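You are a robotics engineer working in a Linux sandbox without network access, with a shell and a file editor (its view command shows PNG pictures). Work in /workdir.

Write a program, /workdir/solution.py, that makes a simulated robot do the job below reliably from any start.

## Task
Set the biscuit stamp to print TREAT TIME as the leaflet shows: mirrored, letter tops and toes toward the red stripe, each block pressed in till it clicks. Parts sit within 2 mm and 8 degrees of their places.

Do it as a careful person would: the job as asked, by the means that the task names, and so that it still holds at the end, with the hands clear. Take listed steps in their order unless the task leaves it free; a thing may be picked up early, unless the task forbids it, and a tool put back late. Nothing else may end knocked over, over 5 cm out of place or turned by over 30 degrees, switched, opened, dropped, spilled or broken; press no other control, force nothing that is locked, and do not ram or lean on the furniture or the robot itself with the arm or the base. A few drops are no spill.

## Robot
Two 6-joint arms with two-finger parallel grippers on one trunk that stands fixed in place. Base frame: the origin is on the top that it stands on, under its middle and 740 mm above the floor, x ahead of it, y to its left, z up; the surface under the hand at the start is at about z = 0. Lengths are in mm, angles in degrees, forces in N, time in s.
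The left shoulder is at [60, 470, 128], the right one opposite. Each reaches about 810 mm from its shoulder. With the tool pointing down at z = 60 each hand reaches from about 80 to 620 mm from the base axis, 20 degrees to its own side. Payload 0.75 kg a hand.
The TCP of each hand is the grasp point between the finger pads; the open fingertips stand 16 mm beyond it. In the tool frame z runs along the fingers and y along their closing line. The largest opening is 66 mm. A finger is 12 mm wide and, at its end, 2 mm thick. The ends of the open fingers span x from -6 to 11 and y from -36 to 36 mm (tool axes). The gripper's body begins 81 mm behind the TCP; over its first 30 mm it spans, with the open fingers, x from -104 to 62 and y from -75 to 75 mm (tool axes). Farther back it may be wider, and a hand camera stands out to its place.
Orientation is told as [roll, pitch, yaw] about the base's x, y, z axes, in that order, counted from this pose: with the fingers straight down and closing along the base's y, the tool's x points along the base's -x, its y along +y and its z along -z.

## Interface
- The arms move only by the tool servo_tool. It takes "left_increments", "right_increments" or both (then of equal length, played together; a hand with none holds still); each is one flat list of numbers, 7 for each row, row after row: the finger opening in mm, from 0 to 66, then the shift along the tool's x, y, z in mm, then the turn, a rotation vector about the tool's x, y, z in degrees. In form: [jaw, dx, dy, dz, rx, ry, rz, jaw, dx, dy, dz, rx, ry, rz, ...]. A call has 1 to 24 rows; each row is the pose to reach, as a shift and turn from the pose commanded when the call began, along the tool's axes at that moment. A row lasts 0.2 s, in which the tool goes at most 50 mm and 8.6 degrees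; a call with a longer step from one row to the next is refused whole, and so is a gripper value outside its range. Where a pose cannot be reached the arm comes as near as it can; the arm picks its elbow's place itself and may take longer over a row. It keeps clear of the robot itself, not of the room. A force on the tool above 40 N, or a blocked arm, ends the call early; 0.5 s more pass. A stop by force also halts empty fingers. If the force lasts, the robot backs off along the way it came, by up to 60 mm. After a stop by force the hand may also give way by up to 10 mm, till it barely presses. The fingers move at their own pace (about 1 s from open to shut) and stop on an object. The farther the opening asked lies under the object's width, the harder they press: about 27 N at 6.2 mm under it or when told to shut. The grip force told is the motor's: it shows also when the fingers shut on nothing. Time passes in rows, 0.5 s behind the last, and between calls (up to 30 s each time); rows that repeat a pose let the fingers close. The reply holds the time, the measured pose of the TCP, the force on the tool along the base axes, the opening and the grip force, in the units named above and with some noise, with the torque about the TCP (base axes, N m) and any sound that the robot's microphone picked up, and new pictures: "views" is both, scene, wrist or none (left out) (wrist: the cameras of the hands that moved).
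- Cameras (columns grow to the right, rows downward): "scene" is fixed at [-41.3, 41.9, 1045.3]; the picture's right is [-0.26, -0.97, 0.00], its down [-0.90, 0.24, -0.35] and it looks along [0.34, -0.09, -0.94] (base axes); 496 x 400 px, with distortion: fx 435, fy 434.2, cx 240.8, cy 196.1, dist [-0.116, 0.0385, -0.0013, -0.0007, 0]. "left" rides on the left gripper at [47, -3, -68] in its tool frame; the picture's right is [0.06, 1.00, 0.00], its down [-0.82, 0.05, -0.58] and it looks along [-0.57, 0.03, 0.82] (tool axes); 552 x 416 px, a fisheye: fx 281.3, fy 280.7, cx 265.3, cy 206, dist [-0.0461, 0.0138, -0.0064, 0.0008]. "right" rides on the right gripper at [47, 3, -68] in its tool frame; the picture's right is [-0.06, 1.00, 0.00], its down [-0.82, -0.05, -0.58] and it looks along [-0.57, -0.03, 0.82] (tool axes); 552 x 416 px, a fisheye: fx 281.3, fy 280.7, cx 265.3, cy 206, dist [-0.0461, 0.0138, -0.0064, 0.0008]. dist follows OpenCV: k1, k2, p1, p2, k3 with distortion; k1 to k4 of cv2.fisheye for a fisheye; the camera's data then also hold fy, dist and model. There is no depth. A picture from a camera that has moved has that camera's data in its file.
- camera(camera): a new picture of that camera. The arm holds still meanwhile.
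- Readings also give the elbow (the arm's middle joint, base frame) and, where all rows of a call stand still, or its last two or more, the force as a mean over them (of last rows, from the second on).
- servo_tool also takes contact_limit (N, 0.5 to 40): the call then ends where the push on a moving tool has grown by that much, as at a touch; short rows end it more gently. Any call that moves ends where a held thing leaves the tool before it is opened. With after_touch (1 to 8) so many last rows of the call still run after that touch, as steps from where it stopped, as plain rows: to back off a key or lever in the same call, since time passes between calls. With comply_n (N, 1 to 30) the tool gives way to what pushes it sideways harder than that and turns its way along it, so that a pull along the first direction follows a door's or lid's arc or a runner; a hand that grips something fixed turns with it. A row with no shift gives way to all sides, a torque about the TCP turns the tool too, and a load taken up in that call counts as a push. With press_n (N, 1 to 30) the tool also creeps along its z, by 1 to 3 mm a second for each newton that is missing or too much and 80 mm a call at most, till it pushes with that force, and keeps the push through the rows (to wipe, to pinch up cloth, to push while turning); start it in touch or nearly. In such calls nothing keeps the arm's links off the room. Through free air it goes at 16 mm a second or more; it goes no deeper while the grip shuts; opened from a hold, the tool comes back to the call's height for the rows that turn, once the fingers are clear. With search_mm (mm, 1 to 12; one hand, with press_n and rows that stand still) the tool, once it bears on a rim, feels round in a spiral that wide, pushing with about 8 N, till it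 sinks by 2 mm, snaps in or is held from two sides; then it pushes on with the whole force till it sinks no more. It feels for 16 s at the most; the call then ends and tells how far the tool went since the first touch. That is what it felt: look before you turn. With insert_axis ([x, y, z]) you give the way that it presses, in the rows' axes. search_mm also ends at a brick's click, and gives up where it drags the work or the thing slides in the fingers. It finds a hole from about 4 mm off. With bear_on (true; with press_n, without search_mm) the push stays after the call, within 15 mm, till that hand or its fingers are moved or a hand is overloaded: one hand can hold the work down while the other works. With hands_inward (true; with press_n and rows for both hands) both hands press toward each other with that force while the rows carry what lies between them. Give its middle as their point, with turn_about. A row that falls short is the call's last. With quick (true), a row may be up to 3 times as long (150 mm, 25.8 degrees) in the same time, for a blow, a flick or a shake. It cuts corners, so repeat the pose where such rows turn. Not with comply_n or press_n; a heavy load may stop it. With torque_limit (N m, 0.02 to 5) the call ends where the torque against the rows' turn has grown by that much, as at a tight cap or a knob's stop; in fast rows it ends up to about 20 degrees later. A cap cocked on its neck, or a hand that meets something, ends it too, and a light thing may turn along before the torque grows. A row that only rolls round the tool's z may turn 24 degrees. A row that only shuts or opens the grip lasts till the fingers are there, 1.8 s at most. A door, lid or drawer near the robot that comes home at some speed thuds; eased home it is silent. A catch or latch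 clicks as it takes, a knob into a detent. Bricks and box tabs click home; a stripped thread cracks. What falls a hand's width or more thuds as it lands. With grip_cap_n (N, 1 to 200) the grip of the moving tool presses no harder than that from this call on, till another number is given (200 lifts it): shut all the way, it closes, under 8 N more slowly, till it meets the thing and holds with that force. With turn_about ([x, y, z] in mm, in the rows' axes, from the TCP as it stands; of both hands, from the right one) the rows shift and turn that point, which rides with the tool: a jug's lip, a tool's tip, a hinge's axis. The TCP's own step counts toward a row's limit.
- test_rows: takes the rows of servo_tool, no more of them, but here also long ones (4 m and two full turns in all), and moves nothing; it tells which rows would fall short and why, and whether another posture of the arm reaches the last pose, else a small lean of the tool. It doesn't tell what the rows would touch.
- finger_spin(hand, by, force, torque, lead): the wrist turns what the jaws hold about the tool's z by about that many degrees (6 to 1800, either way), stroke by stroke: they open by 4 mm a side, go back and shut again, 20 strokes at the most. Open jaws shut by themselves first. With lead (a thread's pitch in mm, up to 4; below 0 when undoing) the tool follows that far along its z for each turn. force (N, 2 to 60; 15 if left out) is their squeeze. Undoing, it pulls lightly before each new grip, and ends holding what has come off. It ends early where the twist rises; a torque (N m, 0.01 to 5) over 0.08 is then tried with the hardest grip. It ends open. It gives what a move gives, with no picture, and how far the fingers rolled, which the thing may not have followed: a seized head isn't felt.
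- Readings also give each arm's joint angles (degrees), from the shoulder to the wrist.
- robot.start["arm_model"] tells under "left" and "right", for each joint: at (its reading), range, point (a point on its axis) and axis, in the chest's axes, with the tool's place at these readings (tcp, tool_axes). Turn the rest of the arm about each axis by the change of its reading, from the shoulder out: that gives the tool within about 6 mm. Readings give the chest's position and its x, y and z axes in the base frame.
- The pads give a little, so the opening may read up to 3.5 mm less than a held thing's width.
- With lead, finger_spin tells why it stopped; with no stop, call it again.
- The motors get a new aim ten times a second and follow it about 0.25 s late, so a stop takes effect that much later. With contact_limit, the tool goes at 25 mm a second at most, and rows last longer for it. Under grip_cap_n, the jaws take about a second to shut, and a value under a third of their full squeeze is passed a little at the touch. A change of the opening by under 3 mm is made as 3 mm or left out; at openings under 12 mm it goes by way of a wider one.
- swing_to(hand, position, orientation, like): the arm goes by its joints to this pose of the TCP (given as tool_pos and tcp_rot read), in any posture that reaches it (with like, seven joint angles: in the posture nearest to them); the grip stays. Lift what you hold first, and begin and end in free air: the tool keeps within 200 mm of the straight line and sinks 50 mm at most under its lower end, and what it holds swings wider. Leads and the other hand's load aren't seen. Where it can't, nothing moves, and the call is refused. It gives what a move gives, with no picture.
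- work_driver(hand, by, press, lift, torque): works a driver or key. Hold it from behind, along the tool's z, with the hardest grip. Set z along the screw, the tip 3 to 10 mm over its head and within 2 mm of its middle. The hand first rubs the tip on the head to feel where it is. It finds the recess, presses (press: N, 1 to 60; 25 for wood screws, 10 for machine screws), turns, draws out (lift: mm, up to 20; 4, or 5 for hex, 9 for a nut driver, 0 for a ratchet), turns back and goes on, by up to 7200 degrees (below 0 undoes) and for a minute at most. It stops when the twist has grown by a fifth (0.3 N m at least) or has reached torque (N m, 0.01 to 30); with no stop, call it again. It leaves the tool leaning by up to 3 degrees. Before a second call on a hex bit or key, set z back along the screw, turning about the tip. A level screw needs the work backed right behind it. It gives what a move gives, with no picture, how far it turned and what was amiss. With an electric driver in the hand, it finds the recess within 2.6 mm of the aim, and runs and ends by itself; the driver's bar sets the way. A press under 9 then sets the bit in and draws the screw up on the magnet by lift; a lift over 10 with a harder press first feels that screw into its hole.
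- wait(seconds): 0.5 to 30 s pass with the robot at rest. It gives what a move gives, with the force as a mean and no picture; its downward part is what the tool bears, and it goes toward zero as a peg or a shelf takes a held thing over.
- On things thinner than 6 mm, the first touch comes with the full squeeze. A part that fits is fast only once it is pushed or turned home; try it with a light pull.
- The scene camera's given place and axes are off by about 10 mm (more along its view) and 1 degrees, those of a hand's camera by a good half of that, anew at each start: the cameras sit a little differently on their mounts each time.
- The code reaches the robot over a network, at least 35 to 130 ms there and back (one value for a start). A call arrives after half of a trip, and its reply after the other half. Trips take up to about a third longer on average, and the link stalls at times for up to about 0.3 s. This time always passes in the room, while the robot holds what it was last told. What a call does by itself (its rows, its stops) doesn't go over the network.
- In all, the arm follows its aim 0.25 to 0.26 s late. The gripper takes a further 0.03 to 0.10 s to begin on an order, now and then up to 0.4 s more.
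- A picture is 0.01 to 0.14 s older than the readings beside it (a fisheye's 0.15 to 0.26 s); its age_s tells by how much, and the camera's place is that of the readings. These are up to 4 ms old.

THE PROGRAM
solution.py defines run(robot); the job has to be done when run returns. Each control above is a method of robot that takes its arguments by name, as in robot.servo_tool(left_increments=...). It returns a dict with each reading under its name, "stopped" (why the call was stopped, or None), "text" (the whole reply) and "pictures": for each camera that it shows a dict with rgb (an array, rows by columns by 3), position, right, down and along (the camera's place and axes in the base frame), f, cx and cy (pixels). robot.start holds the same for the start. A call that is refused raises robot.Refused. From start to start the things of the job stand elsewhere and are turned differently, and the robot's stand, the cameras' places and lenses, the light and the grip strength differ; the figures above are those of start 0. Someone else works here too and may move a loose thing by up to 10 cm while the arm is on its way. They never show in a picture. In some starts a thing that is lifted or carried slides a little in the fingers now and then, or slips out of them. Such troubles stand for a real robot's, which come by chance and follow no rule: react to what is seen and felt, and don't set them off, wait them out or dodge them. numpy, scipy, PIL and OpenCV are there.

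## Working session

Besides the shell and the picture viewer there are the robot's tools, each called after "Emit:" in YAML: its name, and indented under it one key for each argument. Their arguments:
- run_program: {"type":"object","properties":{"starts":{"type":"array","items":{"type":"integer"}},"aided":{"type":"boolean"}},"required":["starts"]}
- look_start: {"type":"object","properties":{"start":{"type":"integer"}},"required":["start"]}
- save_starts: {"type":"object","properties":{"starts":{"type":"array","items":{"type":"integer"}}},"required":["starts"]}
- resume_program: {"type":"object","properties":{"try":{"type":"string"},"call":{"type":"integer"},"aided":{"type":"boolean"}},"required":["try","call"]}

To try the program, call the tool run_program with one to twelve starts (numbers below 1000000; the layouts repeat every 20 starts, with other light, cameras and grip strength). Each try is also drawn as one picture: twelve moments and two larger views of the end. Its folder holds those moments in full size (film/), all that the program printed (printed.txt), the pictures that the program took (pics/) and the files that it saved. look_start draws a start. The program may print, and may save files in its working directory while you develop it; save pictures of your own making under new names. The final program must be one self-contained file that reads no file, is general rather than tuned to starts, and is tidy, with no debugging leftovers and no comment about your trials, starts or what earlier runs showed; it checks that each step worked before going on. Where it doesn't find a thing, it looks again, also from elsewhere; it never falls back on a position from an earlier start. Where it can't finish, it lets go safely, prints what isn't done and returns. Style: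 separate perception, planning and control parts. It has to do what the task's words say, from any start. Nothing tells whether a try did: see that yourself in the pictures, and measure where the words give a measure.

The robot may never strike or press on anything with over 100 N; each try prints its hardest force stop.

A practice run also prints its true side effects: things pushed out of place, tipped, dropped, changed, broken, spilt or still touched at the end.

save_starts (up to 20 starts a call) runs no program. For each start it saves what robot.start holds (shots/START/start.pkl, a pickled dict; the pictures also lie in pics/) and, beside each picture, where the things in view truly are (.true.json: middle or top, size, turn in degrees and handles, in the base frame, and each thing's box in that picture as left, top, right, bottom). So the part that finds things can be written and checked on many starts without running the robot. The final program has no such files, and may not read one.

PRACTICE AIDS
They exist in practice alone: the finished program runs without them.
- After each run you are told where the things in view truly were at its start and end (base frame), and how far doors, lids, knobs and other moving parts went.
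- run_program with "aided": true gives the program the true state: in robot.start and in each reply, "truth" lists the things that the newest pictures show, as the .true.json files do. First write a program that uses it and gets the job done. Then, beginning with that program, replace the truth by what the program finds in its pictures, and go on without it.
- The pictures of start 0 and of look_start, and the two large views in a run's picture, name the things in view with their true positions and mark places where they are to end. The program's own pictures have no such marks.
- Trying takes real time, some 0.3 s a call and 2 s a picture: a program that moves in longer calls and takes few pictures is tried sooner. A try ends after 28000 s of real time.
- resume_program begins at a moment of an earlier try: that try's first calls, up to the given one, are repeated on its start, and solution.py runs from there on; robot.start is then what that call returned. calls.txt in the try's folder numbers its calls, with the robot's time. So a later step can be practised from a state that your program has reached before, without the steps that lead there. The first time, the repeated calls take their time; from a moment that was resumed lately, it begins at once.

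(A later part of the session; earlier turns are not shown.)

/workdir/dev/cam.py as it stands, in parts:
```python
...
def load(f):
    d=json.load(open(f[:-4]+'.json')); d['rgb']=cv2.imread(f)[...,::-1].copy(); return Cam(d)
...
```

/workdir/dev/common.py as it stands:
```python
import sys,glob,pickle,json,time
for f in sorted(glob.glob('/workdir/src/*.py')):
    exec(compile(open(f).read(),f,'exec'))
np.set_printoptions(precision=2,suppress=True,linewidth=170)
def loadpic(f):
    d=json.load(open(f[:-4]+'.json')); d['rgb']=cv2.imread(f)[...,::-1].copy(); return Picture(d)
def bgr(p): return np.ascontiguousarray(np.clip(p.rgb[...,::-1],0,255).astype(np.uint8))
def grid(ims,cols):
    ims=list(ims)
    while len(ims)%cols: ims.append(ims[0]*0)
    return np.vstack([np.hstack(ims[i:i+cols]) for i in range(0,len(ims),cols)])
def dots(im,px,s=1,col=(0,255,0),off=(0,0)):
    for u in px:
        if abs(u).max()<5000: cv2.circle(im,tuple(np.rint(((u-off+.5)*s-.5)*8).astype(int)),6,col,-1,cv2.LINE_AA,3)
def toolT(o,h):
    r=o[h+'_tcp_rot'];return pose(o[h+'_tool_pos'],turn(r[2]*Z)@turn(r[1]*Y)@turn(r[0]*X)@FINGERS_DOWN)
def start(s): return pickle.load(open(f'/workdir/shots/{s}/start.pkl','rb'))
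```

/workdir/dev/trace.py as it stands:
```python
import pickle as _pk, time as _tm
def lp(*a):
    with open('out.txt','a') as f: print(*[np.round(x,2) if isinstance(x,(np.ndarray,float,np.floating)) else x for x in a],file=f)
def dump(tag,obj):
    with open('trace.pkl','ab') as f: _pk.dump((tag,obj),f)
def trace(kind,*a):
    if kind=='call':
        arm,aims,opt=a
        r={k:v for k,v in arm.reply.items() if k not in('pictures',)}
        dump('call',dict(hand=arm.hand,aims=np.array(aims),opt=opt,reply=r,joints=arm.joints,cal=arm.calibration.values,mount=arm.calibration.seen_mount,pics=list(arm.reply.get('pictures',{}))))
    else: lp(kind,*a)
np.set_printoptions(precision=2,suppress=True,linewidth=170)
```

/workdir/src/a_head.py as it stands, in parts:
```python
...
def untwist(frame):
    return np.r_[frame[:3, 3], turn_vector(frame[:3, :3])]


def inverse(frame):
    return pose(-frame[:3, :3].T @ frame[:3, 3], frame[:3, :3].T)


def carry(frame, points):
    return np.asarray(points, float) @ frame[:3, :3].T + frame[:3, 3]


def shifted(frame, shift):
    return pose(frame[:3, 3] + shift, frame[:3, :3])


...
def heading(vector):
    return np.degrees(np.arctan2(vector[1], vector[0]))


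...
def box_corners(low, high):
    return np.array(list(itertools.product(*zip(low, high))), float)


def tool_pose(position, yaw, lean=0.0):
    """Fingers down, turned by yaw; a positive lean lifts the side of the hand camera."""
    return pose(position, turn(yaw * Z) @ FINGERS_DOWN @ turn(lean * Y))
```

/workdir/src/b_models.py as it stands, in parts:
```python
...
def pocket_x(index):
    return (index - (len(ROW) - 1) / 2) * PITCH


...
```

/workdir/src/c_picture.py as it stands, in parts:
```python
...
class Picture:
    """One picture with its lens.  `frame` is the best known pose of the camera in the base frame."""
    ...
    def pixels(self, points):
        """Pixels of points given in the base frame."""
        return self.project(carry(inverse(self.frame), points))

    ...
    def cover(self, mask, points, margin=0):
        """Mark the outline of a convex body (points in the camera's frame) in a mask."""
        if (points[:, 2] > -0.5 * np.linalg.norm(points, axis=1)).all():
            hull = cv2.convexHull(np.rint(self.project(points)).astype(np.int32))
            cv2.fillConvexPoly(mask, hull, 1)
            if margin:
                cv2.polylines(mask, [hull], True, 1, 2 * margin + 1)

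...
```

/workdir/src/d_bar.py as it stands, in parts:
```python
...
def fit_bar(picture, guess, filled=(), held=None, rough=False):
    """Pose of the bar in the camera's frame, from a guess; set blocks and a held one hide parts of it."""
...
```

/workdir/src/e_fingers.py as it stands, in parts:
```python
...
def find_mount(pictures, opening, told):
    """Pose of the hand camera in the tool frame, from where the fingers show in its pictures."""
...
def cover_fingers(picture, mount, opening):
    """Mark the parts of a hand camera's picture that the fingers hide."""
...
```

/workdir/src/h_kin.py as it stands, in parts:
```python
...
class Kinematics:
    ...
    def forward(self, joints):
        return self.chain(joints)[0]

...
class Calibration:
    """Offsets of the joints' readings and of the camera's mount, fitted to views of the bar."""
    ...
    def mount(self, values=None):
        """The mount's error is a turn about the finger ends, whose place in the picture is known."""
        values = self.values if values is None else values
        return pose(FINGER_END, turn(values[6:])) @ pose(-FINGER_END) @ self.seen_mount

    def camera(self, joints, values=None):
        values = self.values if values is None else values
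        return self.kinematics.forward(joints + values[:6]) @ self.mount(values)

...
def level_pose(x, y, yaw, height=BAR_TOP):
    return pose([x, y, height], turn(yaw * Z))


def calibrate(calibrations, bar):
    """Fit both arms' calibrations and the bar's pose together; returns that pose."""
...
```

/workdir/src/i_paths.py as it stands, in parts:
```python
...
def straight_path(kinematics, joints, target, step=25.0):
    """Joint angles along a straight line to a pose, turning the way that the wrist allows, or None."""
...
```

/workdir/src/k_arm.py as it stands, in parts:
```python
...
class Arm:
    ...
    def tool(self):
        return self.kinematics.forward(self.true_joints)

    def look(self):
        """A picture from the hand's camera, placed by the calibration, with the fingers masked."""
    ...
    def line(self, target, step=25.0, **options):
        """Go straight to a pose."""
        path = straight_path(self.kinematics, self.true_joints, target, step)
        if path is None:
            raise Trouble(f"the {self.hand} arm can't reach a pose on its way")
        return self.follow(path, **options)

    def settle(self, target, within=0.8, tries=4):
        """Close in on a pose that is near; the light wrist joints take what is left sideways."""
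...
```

View /workdir/start0/pics/000_scene.png

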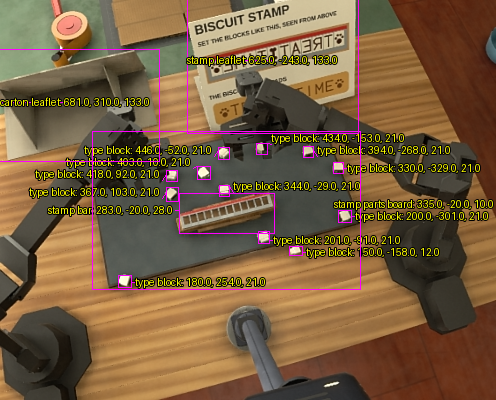

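```bash
cd /workdir && cat dev/e3.py dev/xlib.py dev/t10.py; ls runs runs/003_start0/pics | head -80; cat shots/0/pics/*scene*.true.json | head -c 2500; ls shots/0 shots/0/pics
```

```text
def run(robot):
    x=X(robot)
    t0=time.time()
    bar=np.array([t for t in robot.start['truth'] if t['name']=='stamp bar'][0]['centre'])*[1,1,0]
    for h,sg,ot in(('right',1,'left'),('left',-1,'right')):
        x.go(ot,[230,380*sg,230],toolR(-30*sg))
        for d,yaw,tilt in [((0,-40,170),0,0),((0,-40,120),45,0),((0,-40,100),90,0),((0,-100,90),90,0),((0,0,80),90,0),((-40,-150,110),70,-25),((-20,-90,150),-30,0),((-20,-60,140),-80,0),((0,-110,130),80,35),
            ((-60,-100,110),0,-20),((20,-60,130),0,30),((-30,-220,200),70,-20),((20,-100,140),150,0),((0,-250,110),90,-30),((0,-40,100),90,0)]:
            p=bar+np.array(d)*[1,sg,1]; R=toolR(yaw*sg,tilt)
            o=x.go(h,p,R); x.show(h,'a')
            x.pic(h)
        x.go(h,bar+[0,-420*sg,120],toolR(0))
        for j in(66,45,24,0):
            x.jaw[h]=j; x.rel(h,[[0]]*6); x.show(h); x.pic(h,'jaw')
        x.jaw[h]=66
    x.go('right',[250,-20,150],toolR(90)); x.go('left',[250,190,130],toolR(-90,60)); x.pic('left'); x.pic('scene')
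    x.go('right',[250,-20,150],toolR(0)); x.pic('left')
    x.save(); print(time.time()-t0)
import numpy as np, pickle, time, os
from scipy.spatial.transform import Rotation as Rot
R0=np.diag([-1.,1,-1])
def rpy2R(r): return Rot.from_euler('xyz',r,degrees=True).as_matrix()@R0
def R2rpy(R): return Rot.from_matrix(R@R0).as_euler('xyz',degrees=True)
def rv(v): return Rot.from_rotvec(np.asarray(v,float),degrees=True).as_matrix()
def vr(R): return Rot.from_matrix(R).as_rotvec(degrees=True)
def toolR(yaw,tilt=0): return rv([0,0,yaw])@R0@rv([0,tilt,0])
def lp(*a):
    with open('out.txt','a') as f: print(*a,file=f)
class X:
    def __init__(s,robot):
        s.r=robot; s.last=dict(robot.start); s.log=[]; s.jaw={h:min(66,max(0,robot.start[h+'_opening'])) for h in('left','right')}
    def upd(s,o,tag=''):
        s.last.update(o); s.log.append((tag,o)); return o
    def pose(s,h): return np.array(s.last[h+'_tool_pos']),rpy2R(s.last[h+'_tcp_rot'])
    def show(s,h,tag=''):
        o=s.last; lp(tag,'t',o['t'],o[h+'_tool_pos'],o[h+'_tcp_rot'],'F',o[h+'_force'],'op',o[h+'_opening'],o[h+'_grasp_force'],'q',o[h+'_joint angles'],o['stopped'])
    def go(s,h,p,R,jaw=None,step=30,rs=7,hold=1,**kw):
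        if jaw is not None: s.jaw[h]=jaw
        for it in range(5):
            p0,Rc=s.pose(h)
            d=Rc.T@(np.array(p)-p0); w=vr(Rc.T@R)
            n=int(max(1,np.ceil(np.linalg.norm(d)/step),np.ceil(np.linalg.norm(w)/rs)))
            m=min(n,24-hold); rows=[]
            for i in list(range(1,m+1))+[m]*hold: rows+=[s.jaw[h],*(d*i/n),*(w*i/n)]
            o=s.upd(s.r.servo_tool(**{h+'_increments':[float(x) for x in rows]},**kw),'go')
            if m==n or o['stopped']: break
        return o
    def rel(s,h,rows,**kw):
        fl=[]
        for r in rows:
            r=list(r)+[0]*(6-len(r)); fl+=[s.jaw[h],*r]
        return s.upd(s.r.servo_tool(**{h+'_increments':[float(x) for x in fl]},**kw),'rel')
    def pic(s,c,tag=''):
        return s.upd(s.r.camera(camera=c),'pic '+tag)
    def save(s,n='log.pkl'): pickle.dump(s.log,open(n,'wb'))
exec(open('/workdir/dev/common.py').read())
sys.path.insert(0,'dev');from kin import Kin,IDX
out=pickle.load(open('dev/cal.pkl','rb'))
for (s,h),L in out.items():
    k=Kin(start(s),h);Q=[k.ik(T[:3,3],T[:3,:3],np.array(l[h+'_joint angles'])[IDX]) for _,_,T,l,_,_ in L]
    def grav(q):
        p,R,P,A=k.fk(q,True);C=[(P[1]+P[2])/2,(P[2]+P[4])/2,(P[4]+p)/2];W=[1,1,1.];first=[1,2,4]
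        return np.array([sum(w*np.cross(c-P[j],-Z)@A[j] for c,w,f in zip(C,W,first) if f>=j) for j in range(6)])
    G=[grav(q)/[1,800,400,100,100,1] for q in Q]
    for name,sg,sm in(('off',0,0),('off+mount',0,1),('off+grav',1,0),('all',1,1)):
        def errs(v):
            E=[]
            for (f,I,T,l,Tb,m),q,g in zip(L,Q,G):
                p,R=k.fk(q+v[:6]+v[6:12]*g*sg);Tt=pose(p,R);mm=pose(m[:3,3]+v[12:15]*sm,turn(v[15:18])@m[:3,:3])
                Tm=Tb@twist(np.r_[v[18:20],0,0,0,v[20]])@inverse(f)@inverse(mm)
                E.append(np.r_[Tm[:3,3]-p,turn_vector(Tm[:3,:3]@R.T)])
            return np.array(E)
        r=least_squares(lambda v:np.r_[(errs(v)/[.7,.7,.7,.25,.25,.25]).ravel(),v/np.r_[[3]*6,[2]*6,[5]*3,[.7]*3,.5,.5,.3]],np.zeros(21),loss='soft_l1')
        print(s,h,name,'rms',np.sqrt((errs(r.x)**2).mean(0)),'off',r.x[:6],'g',r.x[7:11],'m',r.x[12:18])
    if s==0 and h=='right':print(errs(r.x))
runs:
002_start1
003_start0
004_start0
005_start0
005_start1
005_start5

runs/003_start0/pics:
000_left.json
000_left.png
000_right.json
000_right.png
000_scene.json
000_scene.png
005_right.json
005_right.png
008_right.json
008_right.png
012_right.json
012_right.png
015_right.json
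015_right.png
019_right.json
019_right.png
022_right.json
022_right.png
026_right.json
026_right.png
029_right.json
029_right.png
033_right.json
033_right.png
037_right.json
037_right.png
040_right.json
040_right.png
{"time_s": 0.0, "things": [{"name": "type block", "centre": [446.0, -52.0, 21.0], "size": [17.0, 24.0, 25.0], "yaw": -149.0, "tilt": 90, "foot_top_z": [12.0, 29.0], "box": [218, 147, 229, 159]}, {"name": "type block", "centre": [403.0, 10.0, 21.0], "size": [17.0, 24.0, 25.0], "yaw": 113.0, "tilt": 90, "foot_top_z": [12.0, 29.0], "box": [197, 166, 210, 179]}, {"name": "type block", "centre": [394.0, -268.0, 21.0], "size": [17.0, 24.0, 25.0], "yaw": 1.0, "tilt": 90, "foot_top_z": [12.0, 29.0], "box": [303, 146, 313, 157]}, {"name": "type block", "centre": [367.0, 103.0, 21.0], "size": [17.0, 24.0, 25.0], "yaw": 33.0, "tilt": 90, "foot_top_z": [12.0, 29.0], "box": [166, 187, 178, 201]}, {"name": "type block", "centre": [180.0, 254.0, 21.0], "size": [17.0, 24.0, 25.0], "yaw": 111.0, "tilt": 90, "foot_top_z": [12.0, 29.0], "box": [118, 275, 131, 287]}, {"name": "type block", "centre": [200.0, -301.0, 21.0], "size": [17.0, 24.0, 25.0], "yaw": -86.0, "tilt": 90, "foot_top_z": [12.0, 29.0], "box": [338, 210, 351, 222]}, {"name": "type block", "centre": [201.0, -91.0, 21.0], "size": [17.0, 24.0, 25.0], "yaw": -170.0, "tilt": 90, "foot_top_z": [12.0, 29.0], "box": [258, 231, 269, 243]}, {"name": "type block", "centre": [150.0, -158.0, 12.0], "size": [17.0, 24.0, 25.0], "yaw": -176.0, "tilt": 90, "foot_top_z": [0.0, 24.0], "box": [289, 246, 302, 255]}, {"name": "type block", "centre": [330.0, -329.0, 21.0], "size": [17.0, 24.0, 25.0], "yaw": -27.0, "tilt": 90, "foot_top_z": [12.0, 29.0], "box": [333, 162, 343, 173]}, {"name": "type block", "centre": [418.0, 92.0, 21.0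], "size": [17.0, 24.0, 25.0], "yaw": 159.0, "tilt": 90, "foot_top_z": [12.0, 29.0], "box": [166, 170, 177, 181]}, {"name": "type block", "centre": [434.0, -153.0, 21.0], "size": [17.0, 24.0, 25.0], "yaw": 45.0, "tilt": 90, "foot_top_z": [12.0, 29.0], "box": [256, 143, 267, 154]}, {"name": "type block", "centre": [344.0, -29.0, 21.0], "size": [17.0, 24.0, 25.0], "yaw": 177.0, "tilt": 90, "foot_top_z": [12.0, 29.0], "box": [219, 185, 229, 196]}, {"name": "stamp bar", "centre": [283.0, -20.0, 28.0], "size": [232.0, 44.0, 31.0], "yaw": -90.0, "tilt": 0, "foot_top_z": [12.0, 43.0], "box": [179, 193, 274, 233]}, {"name": "stamp parts board", "centre": [335.0, -20.0, 10.0], "size": [640.0, 320.0, 20.0], "yaw": -90.0, "tilt": 0, "foot_top_z": [0.0, 20.0], "box": [92, 131, 360, 289]}, {"name": "stamp leaflet", "centre": [625.0, -243.0, 133.0], "size": [420.0, 193.0, 265.0], "yaw": -88.0, "tilt": 0, "foot_top_z":shots/0:
pics
start.pkl

shots/0/pics:
000_left.json
000_left.png
000_left.true.json
000_right.json
000_right.png
000_right.true.json
000_scene.json
000_scene.png
000_scene.true.json
```

```bash
cd /workdir && cat mont.py up.py && python mont.py v/m.png 3 1 runs/003_start0/pics/0{19,22,26,29,33,37}_right.png && python up.py start0/pics/000_scene.png v/a.png 4 180 0 370 130
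```

```text
import sys,cv2,glob,numpy as np
out=sys.argv[1]; cols=int(sys.argv[2]); sc=float(sys.argv[3]); fs=sys.argv[4:]
ims=[]
for f in fs:
    i=cv2.resize(cv2.imread(f),(int(552*sc),int(416*sc)),interpolation=cv2.INTER_CUBIC if sc>1 else cv2.INTER_AREA)
    cv2.putText(i,f.split('/')[-1][:-4],(3,14),0,.5,(0,255,255),1); ims.append(i)
while len(ims)%cols: ims.append(ims[0]*0)
cv2.imwrite(out,np.vstack([np.hstack(ims[i:i+cols]) for i in range(0,len(ims),cols)]))
import sys,cv2
src=sys.argv[1]; out=sys.argv[2]; s=float(sys.argv[3])
im=cv2.imread(src)
if len(sys.argv)>4:
    x0,y0,x1,y1=map(int,sys.argv[4:8]); im=im[y0:y1,x0:x1]
cv2.imwrite(out,cv2.resize(im,None,fx=s,fy=s,interpolation=cv2.INTER_CUBIC))
```

View /workdir/v/m.png

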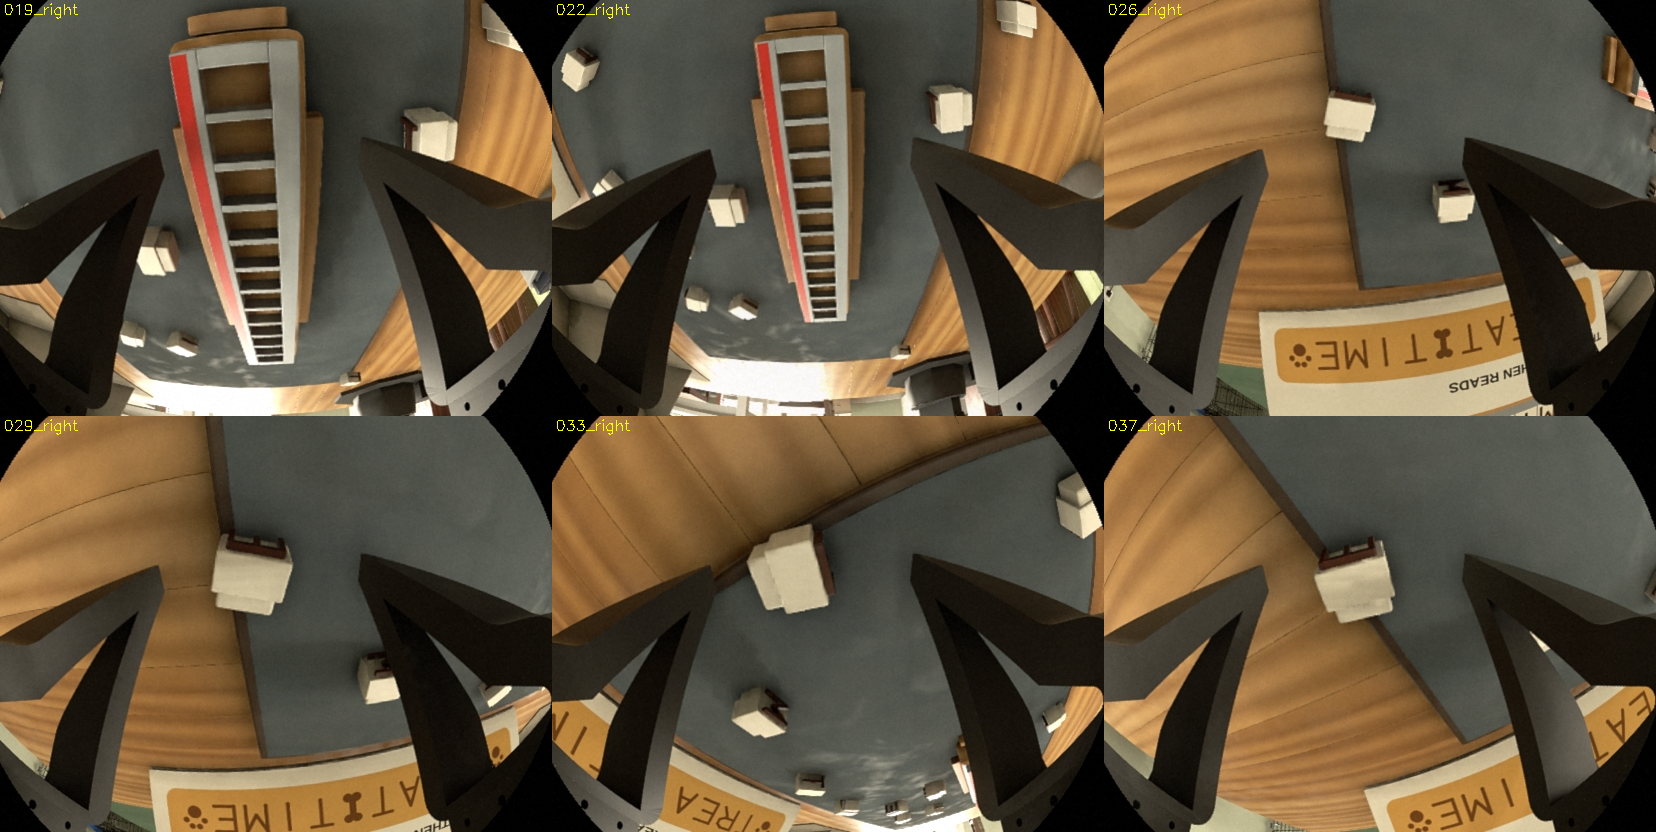

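```bash
cd /workdir && cat > dev/xh.py <<'EOF'
# experiment helpers
CAL_VIEWS=[((0,-40,170),0,0),((0,-40,120),45,0),((0,-40,100),90,0),((0,-100,90),90,0),((-20,-90,150),-30,0),((-20,-60,140),-80,0),((-60,-100,110),0,-20),((20,-60,130),0,30)]
def cover_block(picture, mask, frame, margin):
    for c in (box_corners(*HEAD),box_corners(*FOOT),GLYPH_BOX): picture.cover(mask,carry(frame,c),margin)
def park(arm):
    arm.line(tool_pose([230,380*arm.side,230],-30*arm.side),step=40)
def xcal(robot,arms,bar,hands):
    for h in hands:
        arm=arms[h]; ot=arms['left' if h=='right' else 'right']; sg=-arm.side
        park(ot)
        pics=[]
        for d,yaw,lean in CAL_VIEWS:
            arm.line(tool_pose(bar[:3,3]*[1,1,0]+np.array(d)*[1,sg,1],yaw*sg,lean),step=40)
            p=arm.look(); pics.append(p)
            if len(pics)==1:
                arm.calibration.seen_mount=find_mount(pics,arm.opening,arm.mounts[0]); p.hidden[:]=Picture(arm.reply['pictures'][h]).hidden
                p.frame=arm.calibration.camera(p.joints); cover_fingers(p,arm.calibration.mount(),arm.opening)
            f=fit_bar(p,inverse(p.frame)@bar,rough=True)
            lp(h,'view',untwist(inverse(bar)@p.frame@f.frame),f.support,f.count)
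            if f.support>0.7:
                arm.calibration.add(p.joints,f)
                bar=calibrate([a.calibration for a in arms.values()],bar)
        arm.calibration.seen_mount=find_mount(pics,arm.opening,arm.mounts[0])
        bar=calibrate([a.calibration for a in arms.values()],bar)
        lp(h,'cal',arm.calibration.values,'bar',bar[:3,3],heading(bar[:3,0]))
    return bar
def truth(r,name): return [t for t in r.get('truth',[]) if t['name']==name]
def save_state(arms,**kw):
    import pickle
    d={h:{k:v for k,v in a.__dict__.items() if k not in('robot','reply')} for h,a in arms.items()}
    def conv(o):
        return o
    for h in d:
        c=d[h].pop('calibration'); d[h].pop('kinematics'); d[h]['cal']=(c.values,c.seen_mount,c.views)
    dump('state',(d,kw))
EOF
cat > dev/e4.py <<'EOF'
def run(robot):
    arms={h:Arm(robot,h) for h in('left','right')}
    tb=truth(robot.start,'stamp bar')[0]; blocks=truth(robot.start,'type block')
    bar=level_pose(*tb['centre'][:2],-90)
    bar=xcal(robot,arms,bar,['left','right'])
    lp('true bar',tb['centre'])
    save_state(arms,bar=bar)
    a=arms['right']
    def rep(tag,T): lp(tag,'err',untwist(inverse(T)@a.tool),'F',a.force,'t',a.reply['t'],a.reply['stopped'],'lag',a.lag[1])
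    for i in (11,8,6):
        T=tool_pose(carry(bar,[pocket_x(i),0,40]),90); a.line(T); rep('line',T); a.settle(T); rep('settle',T)
        T=shifted(T,[0,0,-15]); a.line(T); rep('line',T); a.settle(T,0.3); rep('settle',T)
    # glyph views
    a.line(tool_pose([bar[0,3],-200,130],0))
    for b in blocks:
        c=np.array(b['centre'])
        if c[1]>bar[1,3]+20 or c[0]>400: continue
        for yaw,lean,back in((b['yaw'],0,(0,0,55)),(b['yaw'],-30,(0,0,45)),(b['yaw']+180,-30,(0,0,45)),(b['yaw']+90,0,(0,0,55))):
            T=tool_pose(c+back,yaw,lean)
            hi=shifted(T,[0,0,50])
            if straight_path(a.kinematics,a.true_joints,hi) is None: lp('skip',c,yaw,lean); continue
            try:
                a.line(hi); a.line(T); rep('line',T); a.look(); a.line(hi)
            except Trouble as e: lp(e)
EOF
cat > b.sh <<'EOF'
#!/bin/bash
# dev build: sources + trace + extra files
cd /workdir; cat src/*.py dev/trace.py "$@" > solution.py; python -m py_compile solution.py
EOF
chmod +x b.sh; ./b.sh dev/xh.py dev/e4.py
```

```text
(no output)
```

Emit:
run_program:
  starts: [0]
  aided: true

```text
start 0: the program ran to its end; ended at 291 s after 159 calls; force stops 0; side effects: none; picture: runs/006_start0/film.png
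truly, at the start (base frame, mm): type block middle [446.0, -52.0, 21.0], turned -149.0 degrees; type block middle [403.0, 10.0, 21.0], turned 113.0 degrees; type block middle [394.0, -268.0, 21.0], turned 1.0 degrees; type block middle [367.0, 103.0, 21.0], turned 33.0 degrees; type block middle [180.0, 254.0, 21.0], turned 111.0 degrees; type block middle [200.0, -301.0, 21.0], turned -86.0 degrees; type block middle [201.0, -91.0, 21.0], turned -170.0 degrees; type block middle [150.0, -158.0, 12.0], turned -176.0 degrees; type block middle [330.0, -329.0, 21.0], turned -27.0 degrees; type block middle [418.0, 92.0, 21.0], turned 159.0 degrees; type block middle [434.0, -153.0, 21.0], turned 45.0 degrees; type block middle [344.0, -29.0, 21.0], turned 177.0 degrees; stamp bar middle [283.0, -20.0, 28.0], turned -90.0 degrees; stamp parts board middle [335.0, -20.0, 10.0], turned -90.0 degrees; stamp leaflet middle [625.0, -243.0, 133.0], turned -88.0 degrees; carton leaflet middle [681.0, 310.0, 133.0], turned 90.0 degrees
truly, at the end (base frame, mm): type block middle [446.0, -52.0, 21.0], turned -149.0 degrees; type block middle [403.0, 10.0, 21.0], turned 113.0 degrees; type block middle [394.0, -268.0, 21.0], turned 1.0 degrees; type block middle [367.0, 103.0, 21.0], turned 33.0 degrees; type block middle [180.0, 254.0, 21.0], turned 111.0 degrees; type block middle [200.0, -301.0, 21.0], turned -86.0 degrees; type block middle [201.0, -91.0, 21.0], turned -170.0 degrees; type block middle [150.0, -158.0, 12.0], turned -176.0 degrees; type block middle [330.0, -329.0, 21.0], turned -27.0 degrees; type block middle [418.0, 92.0, 21.0], turned 159.0 degrees; type block middle [434.0, -153.0, 21.0], turned 45.0 degrees; type block middle [344.0, -29.0, 21.0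], turned 177.0 degrees; stamp bar middle [283.0, -20.0, 28.0], turned -90.0 degrees; stamp parts board middle [335.0, -20.0, 10.0], turned -90.0 degrees; stamp leaflet middle [625.0, -243.0, 133.0], turned -88.0 degrees
```

```bash
cd /workdir && cat runs/006_start0/out.txt; ls runs/006_start0/pics/*.png | xargs -n1 basename | tr '\n' ' '
```

```text
left view [ 6.78 -0.31 -0.36  2.24 -0.63 -1.35] 1.0 427
left view [-0.49  0.71 -0.13  0.27  0.31 -0.03] 0.99 288
left view [-0.01  0.25  0.1  -0.33 -0.13 -0.06] 1.0 401
left view [-0.25 -0.8  -0.04  0.18  0.   -0.03] 0.93 400
left view [0.18 0.08 0.04 0.77 0.06 0.13] 0.99 354
left view [-0.16 -0.15 -0.    1.36 -0.02 -0.08] 1.0 235
left view [-0.61 -0.2  -0.2   0.07  0.12  0.13] 0.96 344
left view [-0.03 -0.07  0.12 -0.05 -0.05 -0.03] 0.98 373
left cal [ 0.   -0.05 -0.04  1.34  1.66  0.96  0.19 -0.27 -0.04] bar [273.27 -22.11  43.  ] -90.46
right view [ 8.64 15.74 -1.98  0.41 -2.6   0.44] 0.99 424
right view [-0.72  0.56  0.18 -1.21 -0.92 -0.07] 0.99 335
right view [ 0.11  0.23 -0.13 -0.96 -0.29 -0.15] 1.0 387
right view [ 0.1  -0.3  -0.13 -0.51  0.   -0.07] 0.99 423
right view [-0.29 -0.39 -0.15  0.02 -0.04 -0.01] 0.99 370
right view [ 0.1  -0.02  0.24  0.84  0.01  0.05] 0.99 228
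right view [ 0.78  0.34 -0.61 -0.09  0.08  0.07] 1.0 301
right view [-0.4  -0.03  0.78 -0.09  0.1   0.02] 0.98 333
right cal [ 0.23 -0.1   0.12  1.34 -2.1  -0.68 -0.05 -0.12 -0.02] bar [285.21 -16.26  43.  ] -89.19
true bar [283.0, -20.0, 28.0]
line err [-0.    2.16  2.36 -0.19  0.38  0.31] F [ 4.4  7.  -1.2] t 72.3 None lag [0.22 0.65 0.42 0.17 0.31 0.36]
settle err [-0.42  0.64  0.8   0.1   0.22 -0.27] F [-0.6  1.3 -4.4] t 73.3 None lag [0.27 0.69 0.42 0.15 0.31 0.33]
line err [-0.58 -0.73 -0.97 -0.2  -0.47  0.24] F [-0.2  1.1  2.6] t 74.3 None lag [0.19 0.72 0.44 0.15 0.26 0.33]
settle err [-0.27 -0.07 -0.38 -0.15 -0.21 -0.28] F [-1.8 -0.9 -1.4] t 77.3 None lag [0.21 0.74 0.35 0.19 0.3  0.17]
line err [ 0.36  0.27  0.56  0.01  0.26 -0.04] F [-3.5 -6.9 -1.5] t 78.8 None lag [0.19 0.7  0.33 0.15 0.24 0.15]
settle err [ 0.36  0.27  0.56  0.01  0.26 -0.04] F [-3.5 -6.9 -1.5] t 78.8 None lag [0.19 0.7  0.33 0.15 0.24 0.15]
line err [-0.13 -1.12 -1.    0.19 -0.11 -0.11] F [0.2 0.3 2.6] t 79.8 None lag [0.17 0.73 0.37 0.21 0.23 0.15]
settle err [ 1.16 -0.89  2.14 -0.01  0.62 -0.  ] F [ 2.5  3.9 -3.9] t 83.8 None lag [0.15 0.73 0.37 0.15 0.22 0.15]
line err [ 1.76  0.11  1.29 -0.11  0.1   0.31] F [-4.2 -7.7 -1.4] t 85.1 None lag [0.18 0.79 0.56 0.15 0.31 0.15]
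settle err [-0.26 -0.61  0.29  0.09 -0.35  0.1 ] F [-2.6 -4.6 -1.1] t 86.1 None lag [0.21 0.79 0.56 0.15 0.25 0.16]
line err [ 1.62  1.38  1.78  0.07  0.13 -0.14] F [0.9 1.3 2.9] t 87.1 None lag [0.17 0.88 0.28 0.15 0.2  0.16]
settle err [-0.39 -0.87 -0.05  0.18 -0.24 -0.16] F [0.5 1.2 2.2] t 91.2 None lag [0.2  0.88 0.28 0.15 0.2  0.17]
line err [ 0.38  1.75 -1.85 -0.4  -0.1  -0.05] F [1.2 0.8 3. ] t 98.4 None lag [0.12 0.65 0.33 0.43 0.2  0.18]
line err [ 1.11 -0.88  0.28  0.05  0.03  0.12] F [0.1 0.7 2.8] t 103.8 None lag [0.12 0.7  0.35 0.21 0.23 0.15]
line err [ 1.09 -0.38 -1.06  0.09  0.15 -0.02] F [1.5 1.5 2.3] t 115.0 None lag [0.14 0.45 0.4  0.2  0.22 0.19]
line err [-2.09  0.75 -0.99  0.25 -0.32 -0.11] F [ 0.6 -0.7  3.2] t 122.3 None lag [0.12 0.66 0.39 0.2  0.2  0.25]
line err [ 0.31  0.41  2.12 -0.25  0.11  0.19] F [0.  0.  3.2] t 133.0 None lag [0.14 0.42 0.37 0.39 0.2  0.31]
line err [ 1.25  1.48 -2.2  -0.27  0.21  0.25] F [0.2 1.3 2.6] t 138.5 None lag [0.15 0.4  0.45 0.25 0.24 0.15]
line err [ 0.59  1.47  1.47  0.06 -0.05 -0.06] F [ 0.9 -1.   3.8] t 149.4 None lag [0.12 0.42 0.35 0.15 0.2  0.15]
line err [ 0.68  0.38 -1.29  0.11  0.   -0.08] F [1.1 1.  3.3] t 156.9 None lag [0.12 0.57 0.47 0.31 0.34 0.38]
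line err [ 0.26  2.23  1.59 -0.49 -0.08 -0.13] F [-0.4  1.5  3. ] t 168.0 None lag [0.13 0.43 0.4  0.22 0.32 0.34]
line err [-0.01 -0.48 -0.53  0.39  0.29 -0.04] F [2.  0.3 2.6] t 173.4 None lag [0.19 0.73 0.28 0.22 0.2  0.23]
line err [-0.57  1.88 -0.21  0.05 -0.05  0.3 ] F [-1.2  0.1  3.3] t 184.4 None lag [0.18 0.73 0.47 0.19 0.29 0.15]
line err [ 0.84  1.31  0.98 -0.18  0.13  0.28] F [-0.2 -1.5  1.7] t 191.9 None lag [0.14 0.58 0.37 0.15 0.2  0.18]
line err [ 0.17  0.48 -2.01  0.4   0.23  0.15] F [0.8 1.8 2.4] t 206.4 None lag [0.17 0.65 0.32 0.2  0.2  0.15]
line err [-1.12 -1.17 -2.16 -0.03 -0.13  0.04] F [0.5 1.1 2.5] t 211.9 None lag [0.22 0.54 0.62 0.15 0.4  0.26]
line err [ 0.15 -0.43 -0.7   0.01 -0.02  0.07] F [-1.   0.8  3.4] t 222.8 None lag [0.26 0.59 0.37 0.24 0.26 0.15]
line err [-0.16 -0.22 -0.61 -0.1  -0.16 -0.05] F [0.4 1.4 2.4] t 230.3 None lag [0.17 0.6  0.37 0.15 0.29 0.35]
line err [-0.23 -0.49  1.59  0.04  0.25  0.14] F [1.4 0.  3. ] t 236.4 None lag [0.23 0.46 0.53 0.22 0.28 0.21]
line err [ 0.98 -1.09  0.57 -0.17 -0.05  0.  ] F [1.5 0.9 4. ] t 242.1 None lag [0.14 0.58 0.28 0.15 0.2  0.15]
line err [ 0.9  -1.98 -0.5   0.32  0.08  0.  ] F [0.8 0.5 2.9] t 253.0 None lag [0.15 0.4  0.37 0.15 0.2  0.21]
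line err [-1.14 -0.45 -0.61  0.12 -0.13 -0.33] F [1.4 0.2 3.5] t 260.8 None lag [0.17 0.52 0.4  0.16 0.2  0.15]
line err [ 0.31 -1.26 -1.77 -0.17  0.14  0.27] F [0.7 1.8 3.4] t 269.7 None lag [0.2  0.4  0.63 0.22 0.42 0.15]
skip [344. -29.  21.] 177.0 -30
line err [ 1.39 -1.17  0.05 -0.05  0.05 -0.08] F [0.2 1.6 2.8] t 280.9 None lag [0.19 0.81 0.44 0.15 0.35 0.15]
line err [ 0.01  1.64 -0.1  -0.16 -0.08  0.3 ] F [1.3 1.1 3.3] t 288.3 None lag [0.16 0.81 0.4  0.15 0.25 0.27]
000_left.png 000_right.png 000_scene.png 003_left.png 006_left.png 008_left.png 011_left.png 015_left.png 017_left.png 020_left.png 022_left.png 026_right.png 029_right.png 031_right.png 034_right.png 038_right.png 040_right.png 043_right.png 045_right.png 073_right.png 078_right.png 085_right.png 090_right.png 096_right.png 101_right.png 107_right.png 112_right.png 118_right.png 122_right.png 128_right.png 133_right.png 140_right.png 144_right.png 150_right.png 155_right.png 159_right.png 164_right.png 170_right.png 174_right.png 180_right.png 186_right.png 190_right.png 
```

```bash
cd /workdir && python mont.py v/m.png 4 0.85 runs/006_start0/pics/{073,078,085,090,096,101,107,112,118,122,128,133}_right.png
```

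```text
(no output)
```

View /workdir/v/m.png

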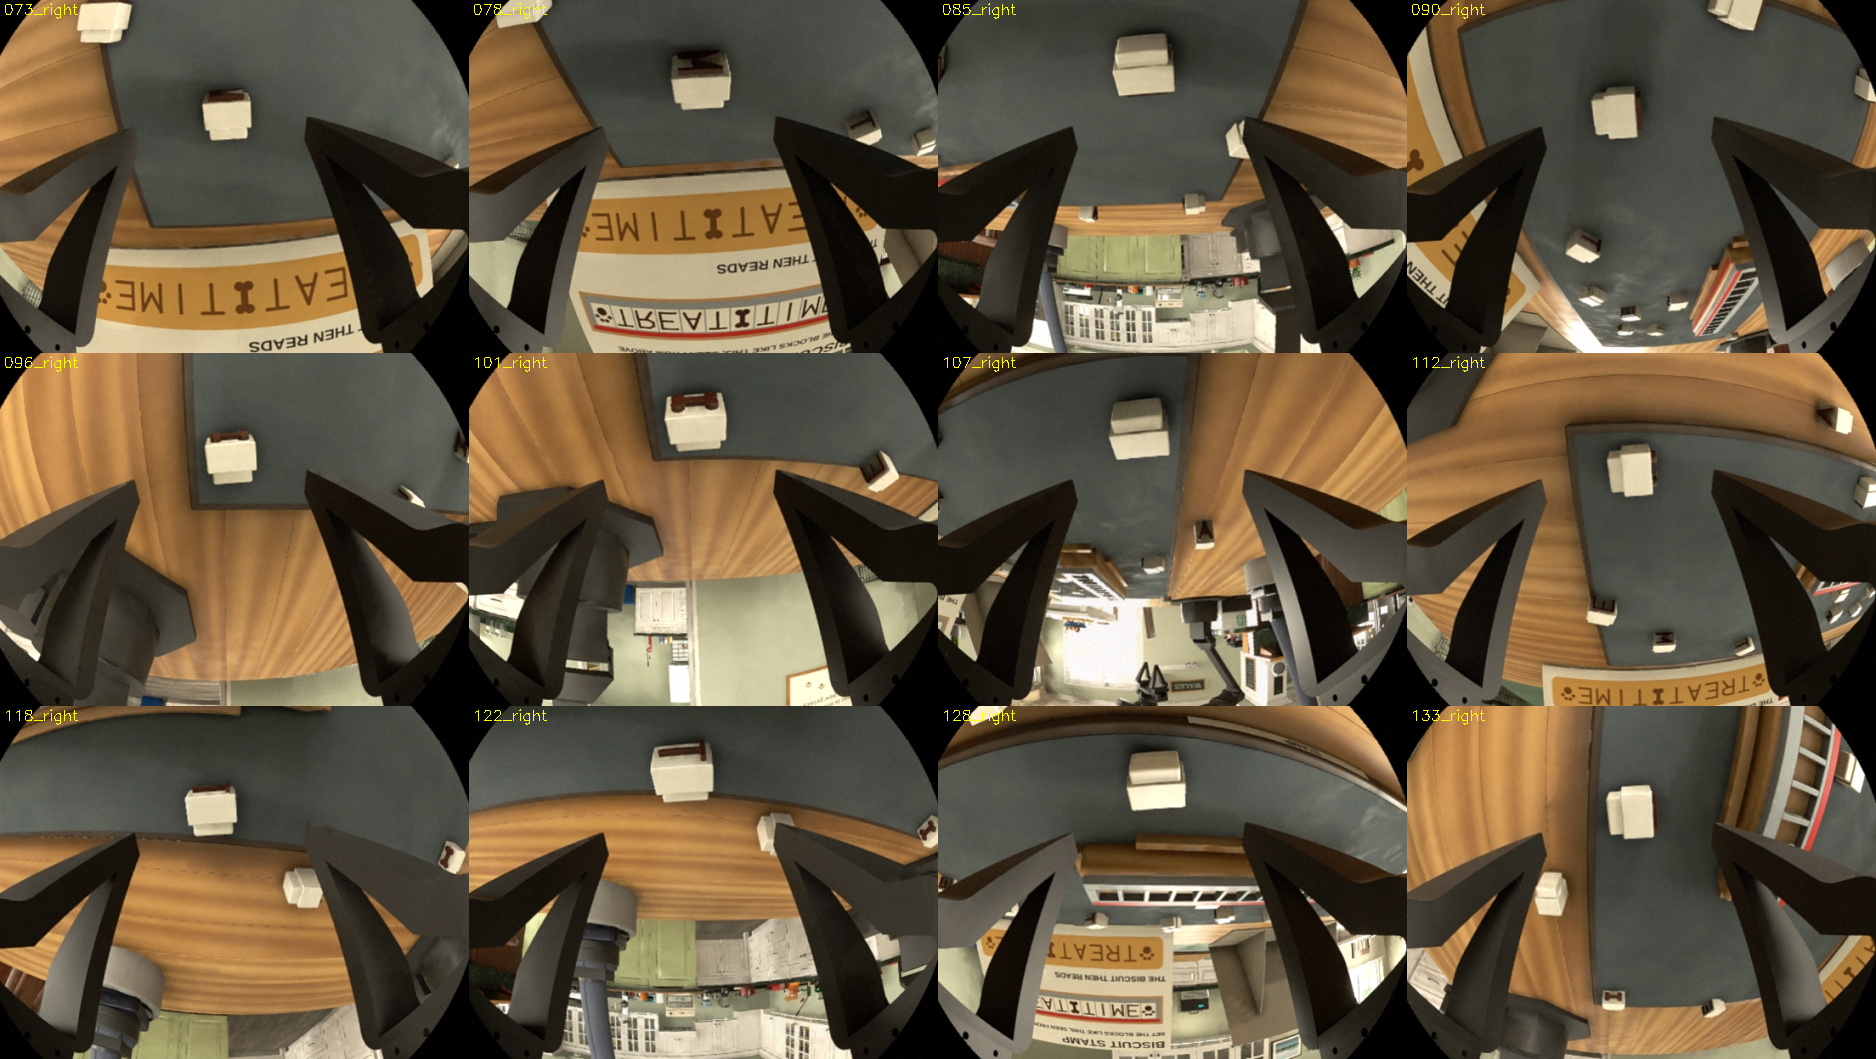

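```bash
cd /workdir && cat > dev/ld.py <<'EOF'
exec(open('/workdir/dev/common.py').read())
import os
def load_trace(run):
    L=[]
    with open(f'/workdir/runs/{run}/trace.pkl','rb') as f:
        while True:
            try: L.append(pickle.load(f))
            except EOFError: break
    return L
def run_pics(run,final=True):
    """pictures of a run with the calibrated frames"""
    L=load_trace(run); s=int(run.split('start')[1].split('_')[0])
    st=start(s) if s<20 else [d for t,d in L if t=='start'][0]
    calls=[d for t,d in L if t=='call' and d['pics']]
    out=[]
    for h in('left','right'):
        fs=sorted(glob.glob(f'/workdir/runs/{run}/pics/*_{h}.png'),key=lambda f:int(os.path.basename(f).split('_')[0]))[1:]
        cs=[c for c in calls if h in c['pics']]
        k=Kinematics(st,h)
        for f,c in zip(fs,cs):
            cal=Calibration(k,(cs[-1] if final else c)['mount']); cal.values=(cs[-1] if final else c)['cal']
            p=loadpic(f); p.name=os.path.basename(f)[:-4]; p.hand=h; p.joints=c['joints']; p.frame=cal.camera(p.joints); p.tool=k.forward(p.joints+cal.offsets); p.opening=c['reply'][h+'_opening']; p.call=c; p.mount=cal.mount()
            cover_fingers(p,cal.mount(),p.opening); out.append(p)
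    return sorted(out,key=lambda p:int(p.name.split('_')[0]))
def crop(p,centre,r,s):
    c=np.rint(centre).astype(int); im=cv2.copyMakeBorder(bgr(p),r,r,r,r,0)
    c=np.clip(c,0,p.size-1)
    return cv2.resize(im[c[1]:c[1]+2*r,c[0]:c[0]+2*r],None,fx=s,fy=s,interpolation=cv2.INTER_CUBIC),c-r
EOF
cat > dev/t12.py <<'EOF'
exec(open('/workdir/dev/ld.py').read())
P=[p for p in run_pics('006_start0') if int(p.name[:3])>70]
ims=[]
for p in P[:20]:
    c=p.pixels(p.tool[:3,3]*[1,1,0]+[0,0,21]); ims.append(crop(p,c,55,3.4)[0])
cv2.imwrite('v/a.png',grid(ims,4))
EOF
python dev/t12.py
```

```text
(no output)
```

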